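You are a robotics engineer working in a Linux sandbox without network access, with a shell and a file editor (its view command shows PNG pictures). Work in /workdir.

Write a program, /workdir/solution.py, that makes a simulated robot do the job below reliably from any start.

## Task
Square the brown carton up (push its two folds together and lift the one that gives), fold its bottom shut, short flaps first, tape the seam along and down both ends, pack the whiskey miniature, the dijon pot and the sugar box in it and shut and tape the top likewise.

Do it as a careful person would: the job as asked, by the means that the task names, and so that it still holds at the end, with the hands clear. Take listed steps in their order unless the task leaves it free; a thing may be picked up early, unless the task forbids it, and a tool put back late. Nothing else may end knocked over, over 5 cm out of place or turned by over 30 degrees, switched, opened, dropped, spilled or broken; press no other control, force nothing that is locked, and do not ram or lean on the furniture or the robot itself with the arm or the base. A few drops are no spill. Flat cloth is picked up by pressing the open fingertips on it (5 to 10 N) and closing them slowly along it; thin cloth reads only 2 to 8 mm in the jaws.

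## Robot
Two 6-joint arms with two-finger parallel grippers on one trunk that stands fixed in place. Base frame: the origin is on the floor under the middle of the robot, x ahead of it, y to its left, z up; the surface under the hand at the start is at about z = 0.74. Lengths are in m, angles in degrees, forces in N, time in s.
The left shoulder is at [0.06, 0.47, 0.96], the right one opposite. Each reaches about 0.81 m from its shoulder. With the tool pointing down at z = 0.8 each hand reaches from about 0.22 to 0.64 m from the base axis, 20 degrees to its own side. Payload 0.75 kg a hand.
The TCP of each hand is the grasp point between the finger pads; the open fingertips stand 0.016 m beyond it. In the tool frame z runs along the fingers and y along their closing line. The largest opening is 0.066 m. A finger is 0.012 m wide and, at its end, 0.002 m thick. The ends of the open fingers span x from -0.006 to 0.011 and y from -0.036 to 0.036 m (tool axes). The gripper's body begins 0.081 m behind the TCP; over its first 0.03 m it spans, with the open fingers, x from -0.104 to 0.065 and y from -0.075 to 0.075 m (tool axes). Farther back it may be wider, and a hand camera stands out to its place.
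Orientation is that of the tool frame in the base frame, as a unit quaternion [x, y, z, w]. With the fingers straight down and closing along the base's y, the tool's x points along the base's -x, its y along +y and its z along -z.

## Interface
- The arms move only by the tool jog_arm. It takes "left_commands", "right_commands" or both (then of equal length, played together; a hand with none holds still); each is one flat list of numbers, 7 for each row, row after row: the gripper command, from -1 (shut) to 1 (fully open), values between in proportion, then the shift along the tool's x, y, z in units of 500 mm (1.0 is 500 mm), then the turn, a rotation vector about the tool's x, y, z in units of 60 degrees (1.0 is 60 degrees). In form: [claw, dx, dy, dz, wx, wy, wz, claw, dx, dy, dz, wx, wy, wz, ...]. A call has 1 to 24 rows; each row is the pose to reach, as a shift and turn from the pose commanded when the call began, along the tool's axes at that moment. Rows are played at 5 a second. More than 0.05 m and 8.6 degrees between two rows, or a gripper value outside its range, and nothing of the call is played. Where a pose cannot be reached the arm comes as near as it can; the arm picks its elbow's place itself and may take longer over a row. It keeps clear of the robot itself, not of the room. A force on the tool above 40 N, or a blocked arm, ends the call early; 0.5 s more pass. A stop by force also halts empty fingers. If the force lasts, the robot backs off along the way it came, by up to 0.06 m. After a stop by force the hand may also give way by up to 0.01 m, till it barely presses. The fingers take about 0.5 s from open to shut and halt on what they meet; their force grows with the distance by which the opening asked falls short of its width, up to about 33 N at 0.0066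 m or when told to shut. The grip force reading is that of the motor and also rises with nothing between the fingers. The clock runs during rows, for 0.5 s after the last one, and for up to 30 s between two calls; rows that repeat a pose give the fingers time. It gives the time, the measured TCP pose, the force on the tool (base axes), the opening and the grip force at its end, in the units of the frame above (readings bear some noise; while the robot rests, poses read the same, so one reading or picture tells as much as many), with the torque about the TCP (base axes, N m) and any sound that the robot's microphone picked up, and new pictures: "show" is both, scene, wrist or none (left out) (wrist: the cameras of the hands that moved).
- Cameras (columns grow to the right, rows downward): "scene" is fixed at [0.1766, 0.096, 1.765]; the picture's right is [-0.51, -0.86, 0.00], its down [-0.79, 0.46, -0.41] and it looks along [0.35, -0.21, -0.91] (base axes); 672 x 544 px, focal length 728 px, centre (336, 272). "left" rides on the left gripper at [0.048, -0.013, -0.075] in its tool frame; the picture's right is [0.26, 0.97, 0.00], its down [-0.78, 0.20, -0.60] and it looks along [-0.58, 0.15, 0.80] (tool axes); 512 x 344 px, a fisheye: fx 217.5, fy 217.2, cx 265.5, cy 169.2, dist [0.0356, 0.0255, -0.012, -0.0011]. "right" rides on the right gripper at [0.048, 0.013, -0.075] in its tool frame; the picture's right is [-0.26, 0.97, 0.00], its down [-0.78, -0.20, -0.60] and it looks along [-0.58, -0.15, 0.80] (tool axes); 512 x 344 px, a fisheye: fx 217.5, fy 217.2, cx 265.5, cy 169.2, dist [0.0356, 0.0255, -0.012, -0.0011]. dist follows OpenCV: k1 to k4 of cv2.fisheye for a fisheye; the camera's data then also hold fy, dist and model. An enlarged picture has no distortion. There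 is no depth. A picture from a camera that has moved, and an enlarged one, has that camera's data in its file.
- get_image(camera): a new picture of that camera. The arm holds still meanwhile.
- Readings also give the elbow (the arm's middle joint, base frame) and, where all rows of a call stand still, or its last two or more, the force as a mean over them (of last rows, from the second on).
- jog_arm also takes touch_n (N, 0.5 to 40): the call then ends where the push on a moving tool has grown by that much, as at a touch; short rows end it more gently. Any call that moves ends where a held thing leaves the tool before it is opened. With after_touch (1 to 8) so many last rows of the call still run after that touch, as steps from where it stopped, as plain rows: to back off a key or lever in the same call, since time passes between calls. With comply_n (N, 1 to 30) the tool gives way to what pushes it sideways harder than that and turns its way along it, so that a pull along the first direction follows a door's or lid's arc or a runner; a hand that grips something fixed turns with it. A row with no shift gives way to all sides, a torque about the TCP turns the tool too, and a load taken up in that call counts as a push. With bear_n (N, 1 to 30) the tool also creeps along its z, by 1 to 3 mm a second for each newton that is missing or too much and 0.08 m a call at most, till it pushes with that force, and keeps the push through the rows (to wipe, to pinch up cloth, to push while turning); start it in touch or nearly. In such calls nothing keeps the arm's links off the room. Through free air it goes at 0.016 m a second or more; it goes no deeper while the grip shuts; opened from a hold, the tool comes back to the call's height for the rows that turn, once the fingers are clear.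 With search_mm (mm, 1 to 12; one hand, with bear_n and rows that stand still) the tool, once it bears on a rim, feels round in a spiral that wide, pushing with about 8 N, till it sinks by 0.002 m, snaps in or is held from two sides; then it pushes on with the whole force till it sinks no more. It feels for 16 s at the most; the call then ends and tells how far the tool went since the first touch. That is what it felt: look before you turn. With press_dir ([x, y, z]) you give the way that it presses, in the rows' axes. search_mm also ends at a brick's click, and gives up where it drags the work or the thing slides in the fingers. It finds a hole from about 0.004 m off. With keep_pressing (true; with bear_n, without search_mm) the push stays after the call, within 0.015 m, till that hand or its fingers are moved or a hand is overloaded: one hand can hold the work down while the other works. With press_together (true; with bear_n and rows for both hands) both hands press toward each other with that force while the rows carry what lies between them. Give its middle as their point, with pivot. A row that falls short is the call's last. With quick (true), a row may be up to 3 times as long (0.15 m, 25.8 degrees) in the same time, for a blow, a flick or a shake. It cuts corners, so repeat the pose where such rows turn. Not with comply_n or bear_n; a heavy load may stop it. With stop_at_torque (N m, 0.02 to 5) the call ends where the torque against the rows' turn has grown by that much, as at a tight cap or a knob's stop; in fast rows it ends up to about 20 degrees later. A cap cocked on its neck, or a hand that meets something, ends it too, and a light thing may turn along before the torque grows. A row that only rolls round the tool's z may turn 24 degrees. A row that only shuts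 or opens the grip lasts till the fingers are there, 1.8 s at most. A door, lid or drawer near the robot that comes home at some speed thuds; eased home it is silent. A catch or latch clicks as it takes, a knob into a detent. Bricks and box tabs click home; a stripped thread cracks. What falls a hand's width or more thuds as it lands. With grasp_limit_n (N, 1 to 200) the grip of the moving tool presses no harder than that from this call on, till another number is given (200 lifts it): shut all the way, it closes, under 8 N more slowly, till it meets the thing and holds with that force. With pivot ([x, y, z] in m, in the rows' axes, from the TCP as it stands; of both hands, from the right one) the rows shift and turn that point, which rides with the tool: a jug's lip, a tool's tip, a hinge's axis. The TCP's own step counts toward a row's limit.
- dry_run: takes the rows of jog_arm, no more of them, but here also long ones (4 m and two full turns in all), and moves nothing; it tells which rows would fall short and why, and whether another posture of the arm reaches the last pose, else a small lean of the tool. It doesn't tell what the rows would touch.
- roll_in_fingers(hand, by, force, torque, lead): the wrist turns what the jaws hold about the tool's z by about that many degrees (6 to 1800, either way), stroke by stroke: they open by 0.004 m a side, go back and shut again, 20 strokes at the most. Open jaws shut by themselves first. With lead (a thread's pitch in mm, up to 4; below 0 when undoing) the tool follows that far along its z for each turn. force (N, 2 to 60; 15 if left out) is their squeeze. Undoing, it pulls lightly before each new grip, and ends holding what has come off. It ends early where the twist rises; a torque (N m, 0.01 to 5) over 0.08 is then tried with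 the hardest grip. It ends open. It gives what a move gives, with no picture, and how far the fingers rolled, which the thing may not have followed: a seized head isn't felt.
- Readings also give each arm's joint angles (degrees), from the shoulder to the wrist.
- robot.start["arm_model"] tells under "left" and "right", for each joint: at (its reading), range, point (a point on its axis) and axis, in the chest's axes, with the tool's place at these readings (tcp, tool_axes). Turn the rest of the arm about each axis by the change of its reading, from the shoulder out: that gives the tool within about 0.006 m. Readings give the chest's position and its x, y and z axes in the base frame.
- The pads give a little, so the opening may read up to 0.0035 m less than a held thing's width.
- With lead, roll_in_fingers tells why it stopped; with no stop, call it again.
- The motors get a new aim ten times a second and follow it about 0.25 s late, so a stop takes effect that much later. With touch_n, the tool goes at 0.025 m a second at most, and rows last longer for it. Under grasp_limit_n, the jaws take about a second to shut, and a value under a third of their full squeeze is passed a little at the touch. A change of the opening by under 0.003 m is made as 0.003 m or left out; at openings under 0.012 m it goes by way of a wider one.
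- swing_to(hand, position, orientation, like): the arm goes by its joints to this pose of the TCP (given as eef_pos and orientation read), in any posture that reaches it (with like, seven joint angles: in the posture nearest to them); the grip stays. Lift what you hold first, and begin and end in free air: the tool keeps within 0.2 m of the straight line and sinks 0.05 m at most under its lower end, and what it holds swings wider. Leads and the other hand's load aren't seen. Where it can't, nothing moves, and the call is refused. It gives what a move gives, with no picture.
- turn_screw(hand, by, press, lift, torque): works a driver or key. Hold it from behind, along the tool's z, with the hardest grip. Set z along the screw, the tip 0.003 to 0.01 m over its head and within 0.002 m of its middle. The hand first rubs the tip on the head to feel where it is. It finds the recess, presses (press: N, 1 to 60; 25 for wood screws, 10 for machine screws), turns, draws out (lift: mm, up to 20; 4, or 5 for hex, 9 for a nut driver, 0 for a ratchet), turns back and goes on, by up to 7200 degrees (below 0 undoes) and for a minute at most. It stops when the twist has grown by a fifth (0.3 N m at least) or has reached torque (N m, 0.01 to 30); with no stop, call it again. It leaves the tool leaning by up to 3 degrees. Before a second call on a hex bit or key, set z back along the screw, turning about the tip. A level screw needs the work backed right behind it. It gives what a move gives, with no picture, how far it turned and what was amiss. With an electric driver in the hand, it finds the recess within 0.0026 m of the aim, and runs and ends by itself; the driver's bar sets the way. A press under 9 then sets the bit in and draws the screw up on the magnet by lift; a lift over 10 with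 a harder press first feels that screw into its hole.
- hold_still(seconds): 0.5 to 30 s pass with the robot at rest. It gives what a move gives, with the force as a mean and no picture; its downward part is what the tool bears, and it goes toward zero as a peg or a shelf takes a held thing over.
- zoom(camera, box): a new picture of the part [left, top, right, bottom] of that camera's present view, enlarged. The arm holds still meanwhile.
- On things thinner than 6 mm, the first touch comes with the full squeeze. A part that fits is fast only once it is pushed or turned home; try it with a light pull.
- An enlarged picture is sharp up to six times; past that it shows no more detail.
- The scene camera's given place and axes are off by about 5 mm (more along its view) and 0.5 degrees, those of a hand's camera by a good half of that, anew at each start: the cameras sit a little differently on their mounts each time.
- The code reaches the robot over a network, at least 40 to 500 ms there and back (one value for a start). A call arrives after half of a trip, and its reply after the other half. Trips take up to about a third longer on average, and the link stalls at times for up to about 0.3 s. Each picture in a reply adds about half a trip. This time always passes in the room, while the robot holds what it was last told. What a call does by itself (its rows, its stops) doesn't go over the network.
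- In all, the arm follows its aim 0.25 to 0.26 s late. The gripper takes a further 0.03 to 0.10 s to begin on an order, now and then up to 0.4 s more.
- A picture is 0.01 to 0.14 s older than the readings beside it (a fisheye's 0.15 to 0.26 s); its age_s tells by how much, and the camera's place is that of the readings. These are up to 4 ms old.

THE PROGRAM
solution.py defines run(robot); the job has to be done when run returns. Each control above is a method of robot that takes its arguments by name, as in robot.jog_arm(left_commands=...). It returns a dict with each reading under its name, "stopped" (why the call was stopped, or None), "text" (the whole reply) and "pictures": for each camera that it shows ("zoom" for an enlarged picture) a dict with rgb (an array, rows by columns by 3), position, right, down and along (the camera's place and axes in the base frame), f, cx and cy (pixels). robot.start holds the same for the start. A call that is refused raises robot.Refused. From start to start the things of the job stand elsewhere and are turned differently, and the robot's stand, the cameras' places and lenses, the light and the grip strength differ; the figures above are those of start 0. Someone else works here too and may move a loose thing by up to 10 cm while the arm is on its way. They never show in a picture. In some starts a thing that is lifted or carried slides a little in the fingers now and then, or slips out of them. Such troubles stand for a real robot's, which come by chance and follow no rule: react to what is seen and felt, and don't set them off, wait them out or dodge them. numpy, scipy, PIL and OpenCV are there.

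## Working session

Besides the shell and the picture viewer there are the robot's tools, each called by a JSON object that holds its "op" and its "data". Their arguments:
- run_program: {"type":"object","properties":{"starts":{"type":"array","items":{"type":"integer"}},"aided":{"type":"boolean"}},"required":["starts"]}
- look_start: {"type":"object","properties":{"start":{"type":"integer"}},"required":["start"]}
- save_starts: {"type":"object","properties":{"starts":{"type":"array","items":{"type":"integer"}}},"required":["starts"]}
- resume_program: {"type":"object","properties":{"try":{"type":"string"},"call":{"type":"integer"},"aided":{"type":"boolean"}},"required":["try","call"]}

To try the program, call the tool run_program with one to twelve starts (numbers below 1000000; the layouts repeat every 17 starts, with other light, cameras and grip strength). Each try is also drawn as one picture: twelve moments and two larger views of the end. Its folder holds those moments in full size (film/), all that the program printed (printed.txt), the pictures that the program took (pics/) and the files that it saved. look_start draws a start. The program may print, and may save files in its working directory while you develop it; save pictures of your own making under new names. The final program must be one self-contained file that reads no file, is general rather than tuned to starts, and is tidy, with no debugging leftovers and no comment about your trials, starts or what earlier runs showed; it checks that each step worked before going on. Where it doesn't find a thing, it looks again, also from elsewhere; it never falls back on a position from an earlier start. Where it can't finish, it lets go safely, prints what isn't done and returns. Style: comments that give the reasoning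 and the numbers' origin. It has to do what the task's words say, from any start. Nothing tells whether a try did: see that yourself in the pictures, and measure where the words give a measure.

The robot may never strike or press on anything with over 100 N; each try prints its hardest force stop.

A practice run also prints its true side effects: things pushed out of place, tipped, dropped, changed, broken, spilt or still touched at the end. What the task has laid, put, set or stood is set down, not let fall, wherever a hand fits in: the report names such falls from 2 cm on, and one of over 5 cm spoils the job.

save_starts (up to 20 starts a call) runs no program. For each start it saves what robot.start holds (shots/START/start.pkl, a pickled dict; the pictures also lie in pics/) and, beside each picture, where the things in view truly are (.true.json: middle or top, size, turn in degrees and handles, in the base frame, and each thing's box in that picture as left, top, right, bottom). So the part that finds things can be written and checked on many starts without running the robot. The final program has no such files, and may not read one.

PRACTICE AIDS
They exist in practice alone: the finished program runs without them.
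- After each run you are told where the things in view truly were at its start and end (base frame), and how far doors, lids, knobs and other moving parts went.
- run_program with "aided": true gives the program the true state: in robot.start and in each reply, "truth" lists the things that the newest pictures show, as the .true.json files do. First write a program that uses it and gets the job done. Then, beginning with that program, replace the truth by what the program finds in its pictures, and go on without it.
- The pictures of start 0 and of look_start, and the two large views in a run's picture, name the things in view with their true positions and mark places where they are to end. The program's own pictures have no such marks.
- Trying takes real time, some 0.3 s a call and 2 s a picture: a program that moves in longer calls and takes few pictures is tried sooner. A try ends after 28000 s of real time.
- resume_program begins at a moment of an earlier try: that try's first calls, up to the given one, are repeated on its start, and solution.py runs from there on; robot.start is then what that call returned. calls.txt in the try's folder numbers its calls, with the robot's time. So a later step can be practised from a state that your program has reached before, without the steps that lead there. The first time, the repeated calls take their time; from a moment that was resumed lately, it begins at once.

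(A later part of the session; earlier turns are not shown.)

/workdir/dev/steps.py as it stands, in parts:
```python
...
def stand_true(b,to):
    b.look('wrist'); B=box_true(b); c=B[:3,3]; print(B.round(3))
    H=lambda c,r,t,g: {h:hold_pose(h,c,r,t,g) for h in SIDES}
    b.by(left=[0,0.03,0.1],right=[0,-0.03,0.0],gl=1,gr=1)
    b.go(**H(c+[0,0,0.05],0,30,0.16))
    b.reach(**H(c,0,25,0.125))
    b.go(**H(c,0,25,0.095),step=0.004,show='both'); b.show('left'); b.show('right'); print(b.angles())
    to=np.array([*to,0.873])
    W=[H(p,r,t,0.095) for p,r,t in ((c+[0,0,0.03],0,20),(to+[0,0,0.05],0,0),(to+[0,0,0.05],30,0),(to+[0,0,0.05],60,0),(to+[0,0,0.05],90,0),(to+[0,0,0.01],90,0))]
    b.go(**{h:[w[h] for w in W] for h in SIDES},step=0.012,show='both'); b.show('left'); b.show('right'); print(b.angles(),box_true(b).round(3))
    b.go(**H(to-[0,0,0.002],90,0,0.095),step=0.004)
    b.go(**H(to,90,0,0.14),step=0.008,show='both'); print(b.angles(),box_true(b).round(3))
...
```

View /workdir/v/a.png

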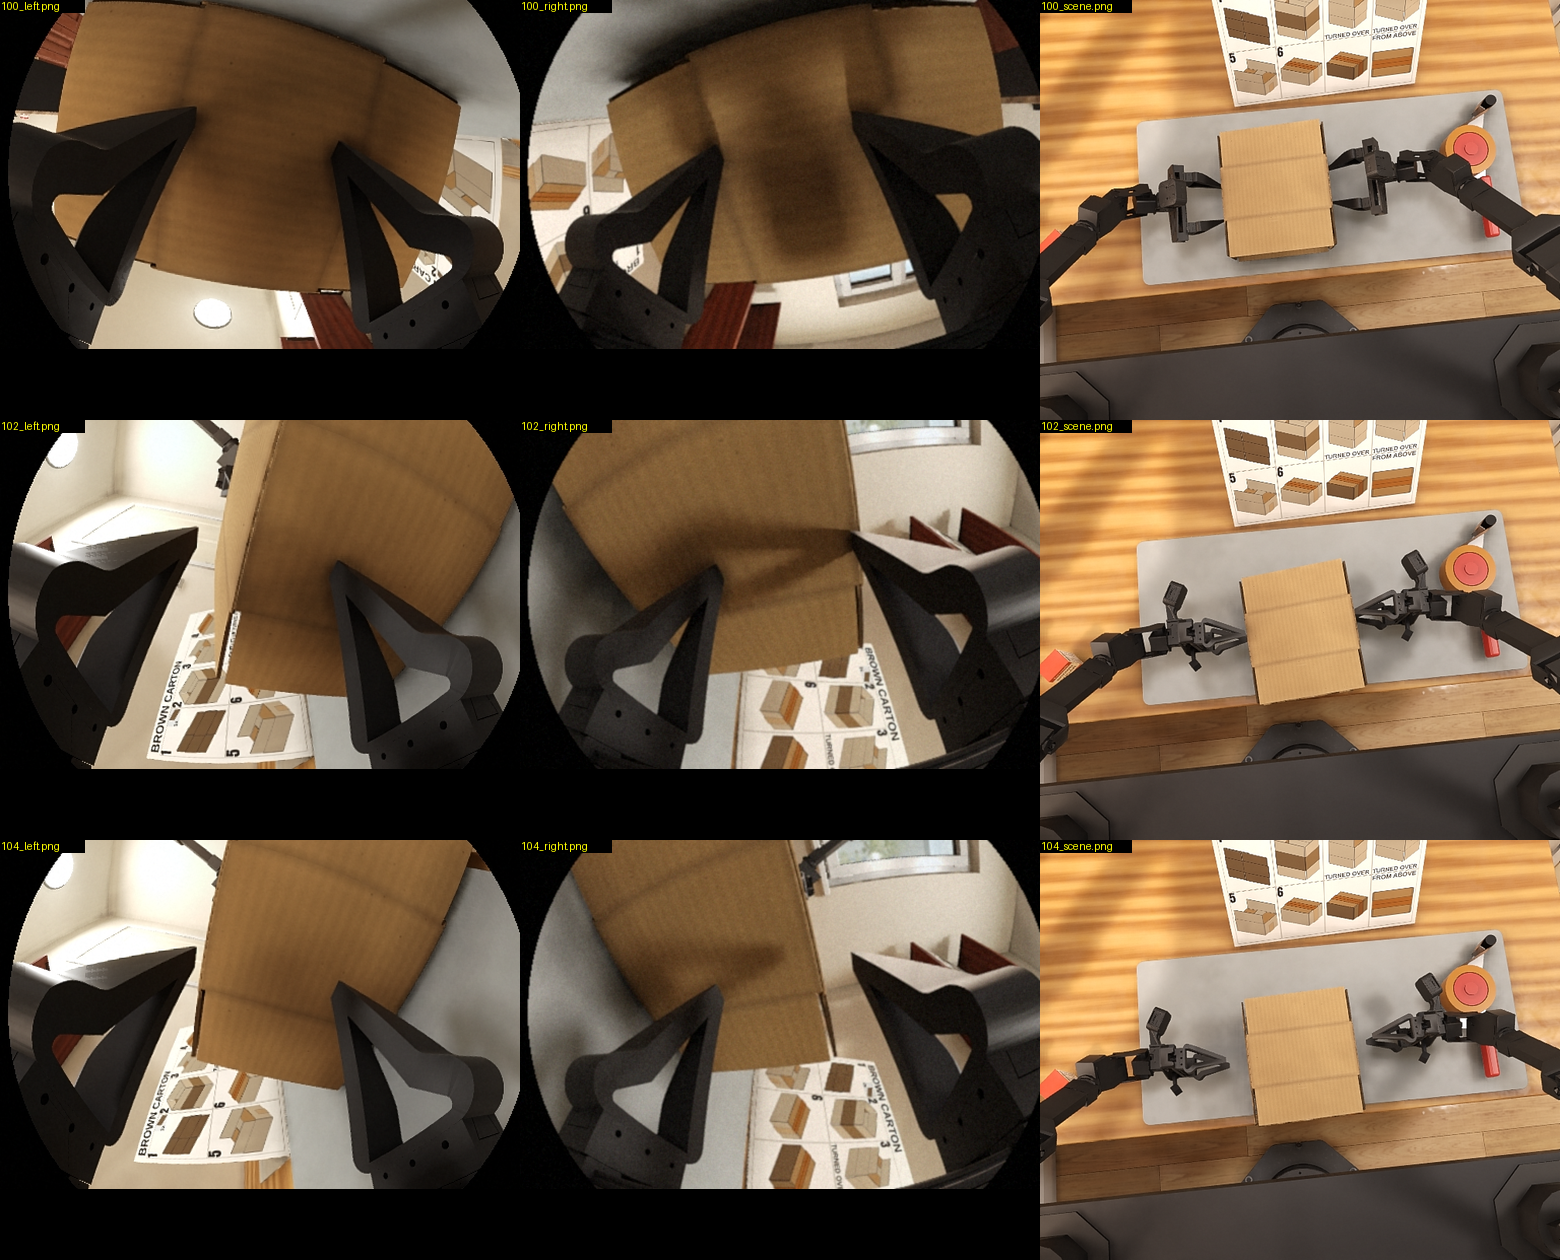

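```bash
cd /workdir; python3 - <<'E'
s=open('dev/steps.py').read()
s=s.replace("right=[0,-0.03,0.0],gl=1,gr=1)","right=[0,-0.03,0.0],gl=1,gr=-1)").replace("H(c,0,25,0.125)","H(c,0,12,0.125)").replace("H(c,0,25,0.095)","H(c,0,12,0.095)").replace("(c+[0,0,0.03],0,20)","(c+[0,0,0.03],0,8)")
open('dev/steps.py','w').write(s)
E
```

```text
(no output)
```

{"op": "resume_program", "data": {"try": "028_start5", "call": 68, "aided": true}}

```text
start 5: the program ran to its end; ended at 188 s after 27 calls; force stops 0; side effects: none; picture: runs/031_start5/film.png
truly, at the start (base frame, m): brown carton middle [0.472, -0.029, 0.754], turned -90.0 degrees; whiskey miniature middle [0.428, 0.197, 0.792], turned 85.0 degrees; brown carton inside top [0.428, -0.029, 0.825], turned -90.0 degrees; dijon pot middle [0.527, 0.25, 0.785], turned -83.0 degrees; sugar box middle [0.621, 0.118, 0.791], turned 100.0 degrees; brown carton back bottom flap middle [0.385, -0.169, 0.763], turned to 0.0 degrees (shut 90.0, open 0.0); brown carton front bottom flap middle [0.386, -0.029, 0.754], turned to 0.0 degrees (shut 90.0, open 0.0); brown carton left bottom flap middle [0.39, 0.001, 0.76], turned to 0.0 degrees (shut 90.0, open 0.0); brown carton back wall middle [0.472, -0.169, 0.763], turned to 178.0 degrees (shut 90.0, open 0.0); brown carton left wall middle [0.472, 0.001, 0.76], turned to 2.0 degrees (shut 90.0, open 0.0); grey packing board middle [0.497, -0.1, 0.746], turned -90.0 degrees; brown carton back top flap middle [0.558, -0.17, 0.763], turned to 0.0 degrees (shut 90.0, open 0.0); brown carton left top flap middle [0.555, 0.0, 0.76], turned to 0.0 degrees (shut 90.0, open 0.0); brown carton front top flap middle [0.559, -0.03, 0.754], turned to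 0.0 degrees (shut 90.0, open 0.0)
truly, at the end (base frame, m): brown carton middle [0.362, -0.027, 0.873], turned -91.0 degrees; whiskey miniature middle [0.456, 0.58, 0.78], turned 137.0 degrees; brown carton inside top [0.434, -0.028, 0.918], turned -91.0 degrees; dijon pot middle [0.356, 0.6, 0.773], turned -34.0 degrees; sugar box middle [0.412, 0.48, 0.779], turned 133.0 degrees; brown carton left bottom flap middle [0.436, 0.043, 0.934], turned to 67.8 degrees (shut 90.0, open 0.0); brown carton right bottom flap middle [0.432, -0.095, 0.935], turned to 65.6 degrees (shut 90.0, open 0.0); brown carton left wall middle [0.435, 0.076, 0.873], turned to 91.6 degrees (shut 90.0, open 0.0); brown carton right wall middle [0.433, -0.128, 0.873], turned to 91.6 degrees (shut 90.0, open 0.0); brown carton front bottom flap middle [0.361, -0.027, 0.96], turned to -0.8 degrees (shut 90.0, open 0.0); brown carton back bottom flap middle [0.507, -0.025, 0.96], turned to -1.5 degrees (shut 90.0, open 0.0); brown carton back wall middle [0.506, -0.025, 0.873], turned to 88.4 degrees (shut 90.0, open 0.0); brown carton front top flap middle [0.363, -0.027, 0.787], turned to 1.2 degrees (shut 90.0, open 0.0); brown carton back top flap middle [0.506, -0.025, 0.787], turned to 0.2 degrees (shut 90.0, open 0.0); grey packing board middle [0.497, -0.1, 0.746], turned -90.0 degrees; red tape gun middle [0.494, -0.414, 0.781], turned 0.0 degrees
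truly, parts that move: brown carton back bottom flap turns from 90 (shut) to 0 (open) degrees: 0 at the start, -1.5 to 0.3 on the way, -1.5 at the end; brown carton front bottom flap turns from 90 (shut) to 0 (open) degrees: 0 at the start, -0.8 to 1.2 on the way, -0.8 at the end; brown carton left bottom flap turns from 90 (shut) to 0 (open) degrees: 0 at the start, 0 to 124.4 on the way, 67.8 at the end; brown carton back wall turns from 90 (shut) to 0 (open) degrees: 178 at the start, 80.4 to 178 on the way, 88.4 at the end; brown carton left wall turns from 90 (shut) to 0 (open) degrees: 2 at the start, 2 to 99.6 on the way, 91.6 at the end; brown carton back top flap turns from 90 (shut) to 0 (open) degrees: 0 at the start, -0.6 to 2 on the way, 0.2 at the end; brown carton left top flap turns from 90 (shut) to 0 (open) degrees: 0 at the start, 0 to 0 on the way, 0 at the end; brown carton front top flap turns from 90 (shut) to 0 (open) degrees: 0 at the start, -0.3 to 2.3 on the way, 1.2 at the end
[[-0.005  0.     1.     0.466]
 [ 1.    -0.     0.005  0.017]
 [ 0.     1.     0.     0.826]
 [ 0.     0.     0.     1.   ]]
 l p=[0.472 0.137 0.827] e=[ 6. 10. -2.] F=[-11.  16.   9.] o=0.066
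 r p=[ 0.471 -0.102  0.828] e=[ 5. -8. -2.] F=[-10. -15.   7.] o=0.0
backB=0 backT=0 backW=89 frontB=0 frontT=0 leftB=0 leftT=0 leftW=91 rightB=0 rightT=-0 rightW=91
 l p=[0.437 0.098 0.889] e=[7. 8. 6.] F=[-9. 15. 12.] o=0.066
 r p=[ 0.44  -0.145  0.88 ] e=[ 10. -14.  -3.] F=[ -7. -18.   7.] o=0.0
backB=0 backT=0 backW=82 frontB=0 frontT=0 leftB=0 leftT=0 leftW=98 rightB=0 rightT=-0 rightW=98 [[-0.02   1.     0.01   0.44 ]
 [ 0.995  0.021 -0.093 -0.028]
 [-0.094  0.008 -0.996  0.882]
 [ 0.     0.     0.     1.   ]]
backB=0 backT=0 backW=87 frontB=0 frontT=1 leftB=0 leftT=0 leftW=93 rightB=0 rightT=-0 rightW=93 [[ 0.01   1.    -0.     0.436]
 [ 1.    -0.01  -0.    -0.025]
 [ 0.     0.    -1.     0.873]
 [ 0.     0.     0.     1.   ]]
SAVED stand call 78 t 140.7
 left ok 20..39 21..44 79..112 36..108 49..81 -63..110
 right ok 14..35 18..43 89..116 39..103 48..84 -64..103
30 backB=0 backT=0 backW=88 frontB=0 frontT=1 leftB=26 leftT=0 leftW=92 rightB=25 rightT=-0 rightW=92 [-6. -8. -1.]
   free backB=0 backT=0 backW=89 frontB=0 frontT=1 leftB=10 leftT=0 leftW=91 rightB=9 rightT=-0 rightW=91 [ 0.436 -0.028  0.873]
60 backB=0 backT=1 backW=89 frontB=0 frontT=1 leftB=58 leftT=0 leftW=91 rightB=55 rightT=-0 rightW=91 [-9. -9.  3.]
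   free backB=0 backT=0 backW=90 frontB=0 frontT=2 leftB=28 leftT=0 leftW=90 rightB=26 rightT=-0 rightW=90 [ 0.434  -0.0285  0.873 ]
90 backB=0 backT=2 backW=88 frontB=0 frontT=1 leftB=88 leftT=0 leftW=92 rightB=87 rightT=-0 rightW=92 [-8. -9.  2.]
   free backB=0 backT=0 backW=88 frontB=0 frontT=2 leftB=45 leftT=0 leftW=92 rightB=44 rightT=-0 rightW=92 [ 0.4365 -0.0295  0.873 ]
115 backB=0 backT=2 backW=88 frontB=0 frontT=-0 leftB=99 leftT=0 leftW=92 rightB=98 rightT=-0 rightW=92 [ 4. -2. 14.]
   free backB=0 backT=0 backW=88 frontB=0 frontT=2 leftB=53 leftT=0 leftW=92 rightB=51 rightT=-0 rightW=92 [ 0.4365 -0.029   0.873 ]
145 backB=-0 backT=-1 backW=88 frontB=1 frontT=2 leftB=124 leftT=0 leftW=92 rightB=124 rightT=-0 rightW=92 [ 5.  5. 16.]
   free backB=-2 backT=0 backW=88 frontB=-1 frontT=1 leftB=68 leftT=0 leftW=92 rightB=66 rightT=-0 rightW=92 [ 0.434 -0.026  0.873]
SAVED short call 95 t 187.8
```

```bash
cd /workdir; ls; ls runs | tail -5
```

```text
dev
last.sh
lastpics.sh
mont.py
pics
runs
shots
solution.py
start0
state
v
027_start5
028_start5
029_start5
030_start5
031_start5
```

```bash
cd /workdir; cat dev/base.py; cat dev/steps.py; cat solution.py; cat last.sh lastpics.sh mont.py
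```

```text
import re, os, sys, time, json, pickle
import numpy as np, cv2
from scipy.spatial.transform import Rotation as Rot
np.set_printoptions(precision=4, suppress=True, linewidth=170)
X,Y,Z=np.eye(3)
def unit(v):
    v=np.asarray(v,float); return v/np.linalg.norm(v)
def pose(p,R=np.eye(3)):
    T=np.eye(4); T[:3,:3]=R; T[:3,3]=p; return T
def rot(axis,deg):
    x,y,z=unit(axis); K=np.array([[0,-z,y],[z,0,-x],[-y,x,0]]); a=np.radians(deg)
    return np.eye(3)+np.sin(a)*K+(1-np.cos(a))*K@K
def inv(T):
    return pose(-T[:3,:3].T@T[:3,3],T[:3,:3].T)
def aim(z,y):
    """tool axes: fingers along z, closing line as near to y as can be"""
    z=unit(z); x=unit(np.cross(y,z)); return np.column_stack([x,np.cross(z,x),z])
def shift(T,d):
    return pose(T[:3,3]+np.asarray(d,float),T[:3,:3])
def about(T,point,axis,deg):
    R=rot(axis,deg); point=np.asarray(point,float); return pose(point+R@(T[:3,3]-point),R@T[:3,:3])
def put(T,P): return np.asarray(P,float)@T[:3,:3].T+T[:3,3]
def rv(R): return np.degrees(Rot.from_matrix(R).as_rotvec())
def blend(A,B,t):
    return pose(A[:3,3]+(B[:3,3]-A[:3,3])*t, A[:3,:3]@Rot.from_rotvec(np.radians(rv(A[:3,:3].T@B[:3,:3]))*t).as_matrix())
def gap(A,B):
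    return np.linalg.norm(A[:3,3]-B[:3,3]), np.linalg.norm(rv(A[:3,:3].T@B[:3,:3]))
def tip(p,R): return pose(np.asarray(p,float)-0.016*R[:,2],R)
DOWN=aim(-Z,Y)
SIDES=('left','right')
SGN={'left':-1.0,'right':1.0}
SHOULDER={'left':np.array([0.06,0.47,0.96]),'right':np.array([0.06,-0.47,0.96])}
L1,L2,L3,OFF=0.3058,0.300,0.200,11.23
LO=np.array([-175,-104,2,-175,-105,-175.]); HI=np.array([175,70,178,175,126,175.])
def fk(h,q,parts=False):
    s=SGN[h]; A=rot(Z,s*q[0])
    e=SHOULDER[h]+A@rot(Y,q[1]+OFF)@Z*L1
    F=A@rot(Y,q[1]+q[2]); w=e+F@Z*L2
    G=F@rot(Z,s*q[3]); R=G@rot(Y,q[4])@rot(Z,s*q[5])
    T=pose(w+R@Z*L3,R)
    return (T,e,w,A,F,G) if parts else T
def ik(h,T,near=None,flip=None):
    s=SGN[h]; w=T[:3,3]-L3*T[:3,2]-SHOULDER[h]
    az=np.degrees(np.arctan2(w[1],w[0])); r=np.hypot(w[0],w[1]); d=np.linalg.norm(w)
    if d>L1+L2-1e-4: return None
    th=np.degrees(np.arctan2(r,w[2]))
    a=np.degrees(np.arccos((L1**2+d*d-L2**2)/(2*L1*d))); b=np.degrees(np.arccos((L2**2+d*d-L1**2)/(2*L2*d)))
    q2=th-a-OFF; q4=th+b-q2
    M=(rot(Z,az)@rot(Y,q2+q4)).T@T[:3,:3]
    q6=np.degrees(np.arctan2(np.hypot(M[0,2],M[1,2]),M[2,2]))
    q5=np.degrees(np.arctan2(M[1,2],M[0,2])); q7=np.degrees(np.arctan2(M[2,1],-M[2,0]))
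    wrap=lambda v:(v+180)%360-180
    sols=[np.array([s*az,q2,q4,s*q5,q6,s*q7]),np.array([s*az,q2,q4,s*wrap(q5+180),-q6,s*wrap(q7+180)])]
    if flip is not None: return sols[flip]
    if near is None: return sols[0]
    for q in sols: q[[3,5]]=near[[3,5]]+wrap(q[[3,5]]-near[[3,5]])
    return min(sols,key=lambda q:np.abs(q-near).sum())
def band(h,q):
    """middle and half width of reading minus command"""
    s=SGN[h]; T,e,w,A,F,G=fk(h,q,True); c=w+0.09*T[:3,2]
    ax=[s*Z,A@Y,A@Y,s*F@Z,G@Y,s*T[:3,2]]; pt=[SHOULDER[h],SHOULDER[h],e,w,w,w]
    tau=np.array([sum(m*ax[j]@np.cross(P-pt[j],-Z) for P,k,m in ((e,1,8.8),(w,2,6.9),(c,4,7.8)) if j<=k) for j in range(6)])
    return np.array([0,0.18,-0.12,0.03,0,0])+np.array([0,0.142,0.125,0.45,0.45,0])*tau, np.array([0.19,0.58,0.3,0.24,0.24,0.18])+np.array([0,0.068,0.035,0,0,0])*np.abs(tau)
def seq(w): return [w] if isinstance(w,np.ndarray) and w.ndim==2 else list(w)
class Bot:
    def __init__(s,robot):
        s.r=robot; s.last=robot.start; s.n=0; s.mem={}
        s.cmd={h:s.slack(h) for h in SIDES}; s.want={h:s.at(h) for h in SIDES}
        s.side={h:np.zeros(6) for h in SIDES}; s.trim={h:np.zeros(6) for h in SIDES}
        s.grip={h:float(np.clip(s.last[h+'_opening']/0.033-1,-1,1)) for h in SIDES}
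        s.truth={}
        s.note(robot.start)
    def note(s,r):
        if 'left_eef_pos' in r: s.last=r
        s.fresh={t['name'].replace('brown carton ',''):t for t in r.get('truth',[])}
        s.truth.update(s.fresh)
        return r
    def call(s,name,**kw):
        s.n+=1
        return s.note(getattr(s.r,name)(**kw))
    def at(s,h):
        return pose(s.last[h+'_eef_pos'],Rot.from_quat(s.last[h+'_orientation']).as_matrix())
    def force(s,h): return np.array(s.last[h+'_force'])
    def opening(s,h): return s.last[h+'_opening']
    def q(s,h): return np.array(s.last[h+'_joint angles'])[[0,1,3,4,5,6]]
    def slack(s,h):
        q=ik(h,s.at(h),s.q(h))
        if q is None: q=s.q(h)
        return fk(h,q-band(h,q)[0])
    def tau(s,h):
        sg=SGN[h]; T,e,w,A,F,G=fk(h,s.q(h),True)
        ax=[sg*Z,A@Y,A@Y,sg*F@Z,G@Y,sg*T[:3,2]]; pt=[SHOULDER[h],SHOULDER[h],e,w,w,w]
        return np.array([ax[j]@(np.cross(T[:3,3]-pt[j],s.force(h))+s.last[h+'_torque']) for j in range(6)])
    def anchor(s,h):
        s.want[h]=s.at(h); q=ik(h,s.want[h],s.q(h)); qc=ik(h,s.cmd[h],s.q(h))
        if q is None or qc is None: return
        mid,half=band(h,q); e=q-qc
        s.side[h]=np.clip((mid-e)/half,-1,1)
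        s.trim[h]=np.clip(e-(mid-half*s.side[h]),-1.5,1.5)
    def swing(s,h,T,like=None):
        kw={} if like is None else dict(like=[float(v) for v in np.insert(like,2,0)])
        r=s.call('swing_to',hand=h,position=T[:3,3].tolist(),orientation=Rot.from_matrix(T[:3,:3]).as_quat().tolist(),**kw)
        s.cmd[h]=T.copy(); s.anchor(h); return r
    def lead(s,h,wants):
        out=[]; qp=ik(h,s.want[h],s.q(h)); side=s.side[h]; trim=s.trim[h]
        if qp is None: qp=s.q(h)
        for T in wants:
            q=ik(h,T,qp)
            if q is None: out.append((T,T,side,trim)); continue
            side=np.clip(side+(q-qp)/0.12,-1,1); trim=trim*np.exp(-np.abs(q-qp)/8); mid,half=band(h,q)
            out.append((fk(h,q-(mid-half*side+trim)),T,side,trim)); qp=q
        return out
    def go(s,left=None,right=None,gl=None,gr=None,step=0.028,turn=5.5,hold=0,**kw):
        way={h:seq(w) for h,w in (('left',left),('right',right)) if w is not None}
        for h,g in (('left',gl),('right',gr)):
            if g is not None:
                s.grip[h]=g; way.setdefault(h,[s.want[h]])
        n=max(len(w) for w in way.values())
        for h in way: way[h]=[s.want[h]]+way[h]+[way[h][-1]]*(n-len(way[h]))
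        rows={h:[] for h in way}
        for i in range(n):
            k=1
            for h,w in way.items():
                d,a=gap(w[i],w[i+1]); k=max(k,int(np.ceil(d/step-1e-6)),int(np.ceil(a/turn-1e-6)))
            for h,w in way.items(): rows[h]+=[blend(w[i],w[i+1],(j+1)/k) for j in range(k)]
        for h in rows: rows[h]=s.lead(h,rows[h]+[rows[h][-1]]*hold)
        i=0
        while i<len(next(iter(rows.values()))):
            prev={h:(rows[h][i-1] if i else (s.cmd[h],s.want[h])) for h in rows}
            if any(d>0.048 or a>8.3 for d,a in (gap(prev[h][0],rows[h][i][0]) for h in rows)):
                for h in rows: rows[h].insert(i,(blend(prev[h][0],rows[h][i][0],.5),blend(prev[h][1],rows[h][i][1],.5),*rows[h][i][2:]))
            else: i+=1
        N=i; show=kw.pop('show',None)
        parts=int(np.ceil(N/24)); size=int(np.ceil(N/parts))
        for a in range(0,N,size):
            args=dict(kw)
            for h in rows:
                flat=[]
                for T,*_ in rows[h][a:a+size]:
                    D=inv(s.cmd[h])@T
                    flat+=[s.grip[h],*(D[:3,3]/0.5),*(rv(D[:3,:3])/60)]
                args[h+'_commands']=[float(v) for v in flat]
            if show and a+size>=N: args['show']=show
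            r=s.call('jog_arm',**args)
            if r['stopped']:
                if 'as was asked' not in r['stopped']: print('  stopped:',r['stopped'][11:85])
                for h in rows:
                    s.cmd[h]=s.slack(h)
                    s.anchor(h)
                return r
            extra=[l for l in r['text'].split('\n') if not l.startswith(('left_','right_','time_s','chest','left joints allow','right joints allow','stops so far'))]
            if extra: print('  >>',extra)
            for h in rows:
                s.cmd[h],s.want[h],s.side[h],s.trim[h]=rows[h][min(N,a+size)-1]
                if h+' hand out of reach' in r['text']: s.cmd[h]=s.at(h); s.anchor(h); return r
        return r
    def by(s,left=None,right=None,**kw):
        return s.go(**{h:shift(s.want[h],d) for h,d in (('left',left),('right',right)) if d is not None},**kw)
    def settle(s,*hands,tol=0.0015,n=3,**kw):
        goal={h:s.want[h] for h in hands}
        for i in range(n):
            way={h:T for h,T in goal.items() if gap(s.at(h),T)[0]>tol}
            if not way: return
            for h in way: s.anchor(h)
            if s.go(**way,**kw)['stopped']: return
    def reach(s,left=None,right=None,**kw):
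        r=s.go(left=left,right=right,**kw)
        if not r['stopped']: s.settle(*[h for h,w in (('left',left),('right',right)) if w is not None])
    def show(s,h,tag=''):
        m=s.at(h); c=s.want[h]
        print(f'{tag} {h[0]} p={m[:3,3].round(3)} e={(1000*(m[:3,3]-c[:3,3])).round(0)} F={s.force(h).round(0)} o={s.opening(h)}')
    def look(s,show='both',hands=SIDES):
        return s.go(**{h:s.want[h] for h in hands},show=show)
    def pic(s,cam='scene'):
        return s.call('get_image',camera=cam)['pictures'][cam]
    def zoom(s,Xw,half,cam='scene'):
        p=s.scene0; u=project(p,Xw); h=half*p['f']/np.linalg.norm(np.asarray(Xw)-p['position'])
        return s.call('zoom',camera=cam,box=[float(max(0,u[0]-h*1.235)),float(max(0,u[1]-h)),float(min(672,u[0]+h*1.235)),float(min(544,u[1]+h))])['pictures']['zoom']
    def angles(s):
        return ' '.join(sorted(k.replace(' flap','').replace(' bottom','B').replace(' top','T').replace(' wall','W')+f'={t["now"]:.0f}' for k,t in s.fresh.items() if 'now' in t))
    def save(s,tag):
        pickle.dump({k:v for k,v in s.__dict__.items() if k not in ('r','last','fresh')},open(f'/workdir/state/{tag}.pkl','wb'))
        print('SAVED',tag,'call',s.n,'t',s.last['time_s'])
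def project(p,P):
    d=np.asarray(P,float)-p['position']; x,y,z=d@p['right'],d@p['down'],d@p['along']
    if p.get('model')=='fisheye':
        r=np.hypot(x,y); th=np.arctan2(r,z); k=p['dist']
        s=th*(1+k[0]*th**2+k[1]*th**4+k[2]*th**6+k[3]*th**8)/np.maximum(r,1e-9)
        return np.stack([p['cx']+p['f']*x*s,p['cy']+p['fy']*y*s],-1)
    return np.stack([p['cx']+p['f']*x/z,p['cy']+p['f']*y/z],-1)
def start(robot,tag=None):
    b=Bot(robot)
    if tag is None:
        b.scene0={k:v for k,v in robot.start['pictures']['scene'].items() if k!='rgb'}; return b
    t=b.truth; b.__dict__.update(pickle.load(open(f'/workdir/state/{tag}.pkl','rb'))); b.truth.update(t); return b
def rays(p,U):
    U=np.asarray(U,float); x=(U[...,0]-p['cx'])/p['f']; y=(U[...,1]-p['cy'])/p.get('fy',p['f'])
    if p.get('model')=='fisheye':
        rd=np.hypot(x,y); th=rd.copy(); k=p['dist']
        for _ in range(8): th=rd/(1+k[0]*th**2+k[1]*th**4+k[2]*th**6+k[3]*th**8)
        s=np.sin(th)/np.maximum(rd,1e-9); x,y,z=x*s,y*s,np.cos(th)
    else: z=np.ones_like(x)
    d=x[...,None]*p['right']+y[...,None]*p['down']+z[...,None]*p['along']
    return d/np.linalg.norm(d,axis=-1,keepdims=True)
def on_plane(p,U,z):
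    d=rays(p,U); return p['position']+d*((z-p['position'][2])/d[...,2])[...,None]
def loadpic(f):
    from PIL import Image
    p={k:(np.array(v) if isinstance(v,list) else v) for k,v in json.load(open(f.replace('.png','.json'))).items()}
    p['rgb']=np.array(Image.open(f).convert('RGB')); return p
def gun_true(b,h='right',P=False):
    """roller frame in the world from the truth: x to the nose, y to the blade side, z along the roller"""
    t=b.fresh.get('red tape gun')
    if t is None: return None
    c=np.array(t['centre']); d=c-np.array(t['handles'][0]); y=b.at(h)[:3,1]
    if y@d<0: y=-y
    n=unit(np.cross(d,y)); ex=rot(n,-np.degrees(np.arctan2(0.017,0.094)))@unit(d); R=np.column_stack([ex,np.cross(n,ex),n])
    G=pose(c+R@[0.1425,-0.0515,0],R)
    if P: print('   roller',G[:3,3].round(3),'nose',ex.round(2),'in tool',(inv(b.at(h))@G)[:3,3].round(3))
    return G
from base import *
GOODS=('whiskey miniature','dijon pot','sugar box')
def ang(b):
    for k in ('left wall','right wall'):
        if k in b.fresh: return b.fresh[k]['now']
def clear_true(b):
    names=sorted(GOODS,key=lambda n:-b.truth[n]['centre'][1])
    for n,dest in zip(names,([0.36,0.6],[0.46,0.58],[0.42,0.48])):
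        t=b.truth[n]; p=np.array(t['centre']); rad=unit([*(p-SHOULDER['left'])[:2],0]); y=np.cross(Z,rad)
        if n=='sugar box':
            y2=rot(Z,t['yaw'])@Y; y=y2*np.sign(y2@y)
        r=np.hypot(*(p-SHOULDER['left'])[:2]); R=aim(-Z,y); tilt=np.clip((r-0.5)/0.2*55,0,40)
        if n=='sugar box': tilt*=np.sign(-R[:,0]@rad)
        R=rot(y,-tilt)@R
        P=pose([p[0],p[1],t['foot_top_z'][0]+0.04],R)
        b.go(left=shift(P,[0,0,0.12]),gl=1); b.reach(left=P); b.go(gl=-1,hold=3)
        b.by(left=[0,0,0.1])
        a=np.degrees(np.arctan2(dest[1]-.47,dest[0]-.06)-np.arctan2(rad[1],rad[0]))
        Q=pose([*dest,0.782],rot(Z,a)@R)
        b.go(left=shift(Q,[0,0,0.1])); b.go(left=Q,step=0.015); b.go(gl=1,hold=2); b.by(left=[0,0,0.12])
def touch(b,h,d=0.03,n=6):
    b.by(**{h:[0,0,-0.004]},step=0.004)
    return b.by(**{h:[0,0,-d]},step=0.003,touch_n=n)
def drag_true(b,to):
    c=np.array(b.truth['back wall']['centre'])
    RR=rot(X,20)@DOWN
    p=np.array([c[0],c[1]+0.1,0.765])
    b.go(right=tip(p+[0,0,0.05],RR),gr=-1); b.go(right=tip(p+[0,0,0.015],RR)); touch(b,'right'); b.by(right=[0,0,-0.001])
    b.by(right=[to[0]-c[0],to[1]-0.14-c[1],0],step=0.015); b.by(right=[0,0,0.06],show='wrist')
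def square_true(b,hh=0.008,push=0.055):
    c=np.array(b.truth['back wall']['centre']); x=c[0]; A=c[1]+0.24; C=c[1]-0.1
    L=lambda y,z,t=35: tip([x,y,z],rot(X,-t)@DOWN)
    R=lambda y,z,t=35: tip([x,y,z],rot(X,t)@DOWN)
    b.go(left=L(A+0.012,0.85),right=R(C-0.015,0.85),gl=-1,gr=-1)
    b.reach(left=L(A+0.012,0.775),right=R(C-0.015,0.775))
    z={}
    for h,F in (('left',L),('right',R)):
        touch(b,h); z[h]=0.752+b.at(h)[2,3]-F(0,0.752)[2,3]
    print(z)
    b.go(left=L(A+0.012,z['left']-0.001))
    zr=z['right']+hh; y0=C-0.005
    b.reach(right=R(y0-0.01,zr+0.004)); b.reach(right=R(y0,zr))
    b.go(right=R(C+push,zr),step=0.006,show='wrist'); print(ang(b),b.force('right').round(0),b.truth['back wall']['centre'])
    b.by(right=[0,0,0.022],step=0.004,show='wrist'); print('lift',ang(b),b.force('right').round(0))
    def arc(th):
        o=np.interp(th,[10,30],[push,0.04])
        return R(C+o+0.14*(1-np.cos(np.radians(th))),zr-0.003+0.14*np.sin(np.radians(th)),np.interp(th,[20,80],[35,45]))
    for th in (20,35,60,80):
        b.go(right=arc(th),step=0.008,show='wrist'); print(th,ang(b),b.force('right').round(0))
    la=lambda f: L(A+0.012-0.2*(1-np.cos(np.radians(f))),z['left']+0.2*np.sin(np.radians(f)),np.interp(f,[0,20],[35,45]))
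    for f in (10,25,35,42,46):
        b.go(left=la(f),right=arc(min(88,80+f/3)),step=0.008,show='wrist'); print(f,ang(b),b.force('left').round(0),b.force('right').round(0))
    b.go(left=[la(f) for f in (40,30,20,10)],step=0.008,show='wrist'); print(ang(b))
    b.go(left=shift(la(2),[0,0.005,0]),right=shift(arc(84),[0,-0.01,0]),step=0.008,show='wrist'); print(ang(b))
    b.by(left=[0,0.04,0.02],right=[0,-0.04,0.02],step=0.008,show='both'); print('free',ang(b),b.truth['back wall']['centre'],b.truth['left wall']['centre'])
def chk(h,Ts,tag='',near=None):
    qs=[]; Ts=seq(Ts); P=[Ts[0]]
    for A,B in zip(Ts,Ts[1:]): P+=[blend(A,B,t) for t in np.linspace(0,1,9)[1:]]
    for T in P:
        q=ik(h,T,near)
        if q is None: print(tag,h,'OUT',T[:3,3].round(3)); return
        qs.append(q); near=q
    qs=np.array(qs); bad=((qs<LO)|(qs>HI)).any()
    print(tag,h,'LIMIT' if bad else 'ok',' '.join(f'{a:.0f}..{b:.0f}' for a,b in zip(qs.min(0),qs.max(0))))
def box_true(b):
    """carton frame: origin in the middle of the walls, x along the long walls (to the left wall), y front->back wall, z bottom->top"""
    T=b.fresh; g=lambda k:np.array(T[k]['centre'])
    walls={'left':'left wall','right':'right wall','back':'back wall','front':'brown carton'}
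    have={k:g(v) for k,v in walls.items() if v in T}
    if 'left' in have and 'right' in have: c=(have['left']+have['right'])/2; ex=unit(have['left']-have['right'])
    else: c=ex=None
    ez=None
    for k in ('left wall','right wall','back wall'):
        if k in T: ez=-np.array(T[k]['axis'])
    if c is None:
        f=[v for k,v in T.items() if k.startswith(('back ','front ')) and 'flap' in k]
        if not f or ez is None: return None
        s={'back bottom':-1,'front bottom':1,'back top':1,'front top':-1}[f[0]['name'][13:-5]]
        ex=s*np.array(f[0]['axis']); ey=np.cross(ez,ex)
        c=np.mean([have[k]-o for k,o in (('left',0.1018*ex),('right',-0.1018*ex),('back',0.0718*ey),('front',-0.0718*ey)) if k in have],0)
    ez=unit(ez-ex*(ez@ex)); return pose(c,np.column_stack([ex,np.cross(ez,ex),ez]))
def hold_pose(h,c,roll,tilt,gap_,yaw=0):
    """open fingertips on the carton's end walls; roll turns about y"""
    s=-SGN[h]
    R=rot(Y,roll)@rot(X,-s*-tilt)@aim(-s*Y,s*X)
    T=tip(np.asarray(c)+s*gap_*Y,R)
    return about(T,c,Z,yaw)
def stand_true(b,to):
    b.look('wrist'); B=box_true(b); c=B[:3,3]; print(B.round(3))
    H=lambda c,r,t,g: {h:hold_pose(h,c,r,t,g) for h in SIDES}
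    b.by(left=[0,0.03,0.1],right=[0,-0.03,0.0],gl=1,gr=-1)
    b.go(**H(c+[0,0,0.05],0,30,0.16))
    b.reach(**H(c,0,12,0.125))
    b.go(**H(c,0,12,0.095),step=0.004,show='both'); b.show('left'); b.show('right'); print(b.angles())
    to=np.array([*to,0.873])
    W=[H(p,r,t,0.095) for p,r,t in ((c+[0,0,0.03],0,8),(to+[0,0,0.05],0,0),(to+[0,0,0.05],30,0),(to+[0,0,0.05],60,0),(to+[0,0,0.05],90,0),(to+[0,0,0.01],90,0))]
    b.go(**{h:[w[h] for w in W] for h in SIDES},step=0.012,show='both'); b.show('left'); b.show('right'); print(b.angles(),box_true(b).round(3))
    b.go(**H(to-[0,0,0.002],90,0,0.095),step=0.004)
    b.go(**H(to,90,0,0.14),step=0.008,show='both'); print(b.angles(),box_true(b).round(3))
def short_true(b,B,tops=(135,),r=0.048):
    up=Z; ex=B[:3,0]; rim=B[:3,3]+Z*0.047
    def F(h,a,off=0.006):
        s=-SGN[h]; out=s*ex*np.sign(ex[1]); ax=np.cross(out,Z)   # turning up about ax goes inward
        piv=rim+out*0.100; Rf=rot(ax,a)
        t=np.interp(a,[0,45,90,135],[70,55,40,35])
        z=-(np.cos(np.radians(t))*Z+np.sin(np.radians(t))*out); R=aim(z,ax)
        if R[2,0]<0: R=aim(z,-ax)
        return tip(piv+Rf@(r*Z+off*out),R)
    return F
import sys; sys.path.insert(0,'/workdir/dev')
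from steps import *
def run(robot):
    b=start(robot,'square')
    stand_true(b,[0.43,-0.02])
    b.save('stand')
    B=box_true(b); F=short_true(b,B)
    for h in SIDES: chk(h,[b.want[h],F(h,0,0.04),F(h,45),F(h,90),F(h,135)],near=b.q(h))
    b.go(**{h:F(h,0,0.04) for h in SIDES},gl=-1,gr=-1)
    b.reach(**{h:F(h,0,0.012) for h in SIDES})
    for top in (30,60,90,115,145):
        b.go(**{h:[F(h,a) for a in range(0,top+1,5)] for h in SIDES},step=0.008,show='wrist'); print(top,b.angles(),b.force('right').round(0))
        b.go(**{h:[F(h,a) for a in range(top,-15,-10)] for h in SIDES},step=0.015,show='wrist'); print('   free',b.angles(),box_true(b)[:3,3])
    b.look('both')
    b.save('short')
#!/bin/bash
ls -d /workdir/runs/* | sort -V | tail -${1:-1}
#!/bin/bash
# lastpics.sh n cols width [pattern]
D=${RUN:-$(/workdir/last.sh)}
python3 /workdir/mont.py /workdir/v/a.png ${2:-3} ${3:-520} $(ls $D/pics/*.png | grep -E "${4:-.}" | tail -${1:-3})
tail -1 $D/calls.txt
#!/usr/bin/env python3
"""mont.py out cols width files... : montage"""
import sys
from PIL import Image, ImageDraw
import os
out,cols,w=sys.argv[1],int(sys.argv[2]),int(sys.argv[3]); fs=sys.argv[4:]
ims=[Image.open(f).convert('RGB') for f in fs]
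ims=[i.resize((w,int(i.height*w/i.width)),Image.LANCZOS) for i in ims]
h=max(i.height for i in ims); rows=(len(ims)+cols-1)//cols
W=Image.new('RGB',(w*cols,h*rows))
for k,(i,f) in enumerate(zip(ims,fs)):
    d=ImageDraw.Draw(i); d.rectangle([0,0,7*len(os.path.basename(f)),12],fill=(0,0,0)); d.text((1,0),os.path.basename(f),fill=(255,255,0))
    W.paste(i,(w*(k%cols),h*(k//cols)))
W.save(out)
```

```bash
cd /workdir; ls runs/031_start5 runs/031_start5/film; ./lastpics.sh 3 3 520; python3 - <<'E'
import json
t=json.load(open('shots/5/pics/000_scene.true.json'))
for th in t['things']:
    if 'carton' in th['name'] or 'gun' in th['name']: print({k:v for k,v in th.items() if k not in('box',)})
print([k for k in t if k!='things'])
E
```

```text
runs/031_start5:
calls.txt
film
film.png
pics
printed.txt
solution.py

runs/031_start5/film:
00_116s.png
01_118s.png
02_125s.png
03_129s.png
04_137s.png
05_141s.png
06_150s.png
07_162s.png
08_172s.png
09_183s.png
10_188s.png
11_188s.png
95 187.8 s jog_arm
{'name': 'brown carton', 'centre': [0.472, -0.029, 0.754], 'size': [0.2, 0.101, 0.004], 'yaw': -90.0, 'tilt': 0, 'foot_top_z': [0.752, 0.755]}
{'name': 'brown carton inside', 'top': [0.428, -0.029, 0.825], 'size': [0.188, 0.128], 'yaw': -90.0}
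{'name': 'brown carton back bottom flap', 'centre': [0.385, -0.169, 0.763], 'handles': [[0.358, -0.201, 0.763]], 'moves': 'turns', 'axis': [-0.01, -1.0, 0.0], 'pivot': [0.421, -0.169, 0.763], 'now': 0.0, 'shut_open': [90.0, 0.0]}
{'name': 'brown carton front bottom flap', 'centre': [0.386, -0.029, 0.754], 'handles': [[0.359, 0.004, 0.754]], 'moves': 'turns', 'axis': [0.01, 1.0, 0.0], 'pivot': [0.422, -0.029, 0.754], 'now': 0.0, 'shut_open': [90.0, 0.0]}
{'name': 'brown carton left bottom flap', 'centre': [0.39, 0.001, 0.76], 'handles': [[0.363, -0.021, 0.761]], 'moves': 'turns', 'axis': [-0.01, -1.0, 0.03], 'pivot': [0.426, 0.001, 0.76], 'now': 0.0, 'shut_open': [90.0, 0.0]}
{'name': 'brown carton back wall', 'centre': [0.472, -0.169, 0.763], 'moves': 'turns', 'axis': [-1.0, 0.01, 0.0], 'pivot': [0.471, -0.269, 0.761], 'now': 178.0, 'shut_open': [90.0, 0.0]}
{'name': 'brown carton left wall', 'centre': [0.472, 0.001, 0.76], 'moves': 'turns', 'axis': [-1.0, 0.01, 0.0], 'pivot': [0.472, -0.069, 0.761], 'now': 2.0, 'shut_open': [90.0, 0.0]}
{'name': 'brown carton back top flap', 'centre': [0.558, -0.17, 0.763], 'handles': [[0.585, -0.17, 0.763]], 'moves': 'turns', 'axis': [0.01, 1.0, 0.0], 'pivot': [0.522, -0.17, 0.763], 'now': 0.0, 'shut_open': [90.0, 0.0]}
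{'name': 'brown carton left top flap', 'centre': [0.555, 0.0, 0.76], 'handles': [[0.582, 0.0, 0.76]], 'moves': 'turns', 'axis': [0.01, 1.0, -0.03], 'pivot': [0.519, 0.0, 0.76], 'now': 0.0, 'shut_open': [90.0, 0.0]}
{'name': 'brown carton front top flap', 'centre': [0.559, -0.03, 0.754], 'handles': [[0.586, -0.03, 0.754]], 'moves': 'turns', 'axis': [-0.01, -1.0, 0.0], 'pivot': [0.523, -0.03, 0.754], 'now': 0.0, 'shut_open': [90.0, 0.0]}
['time_s']
```

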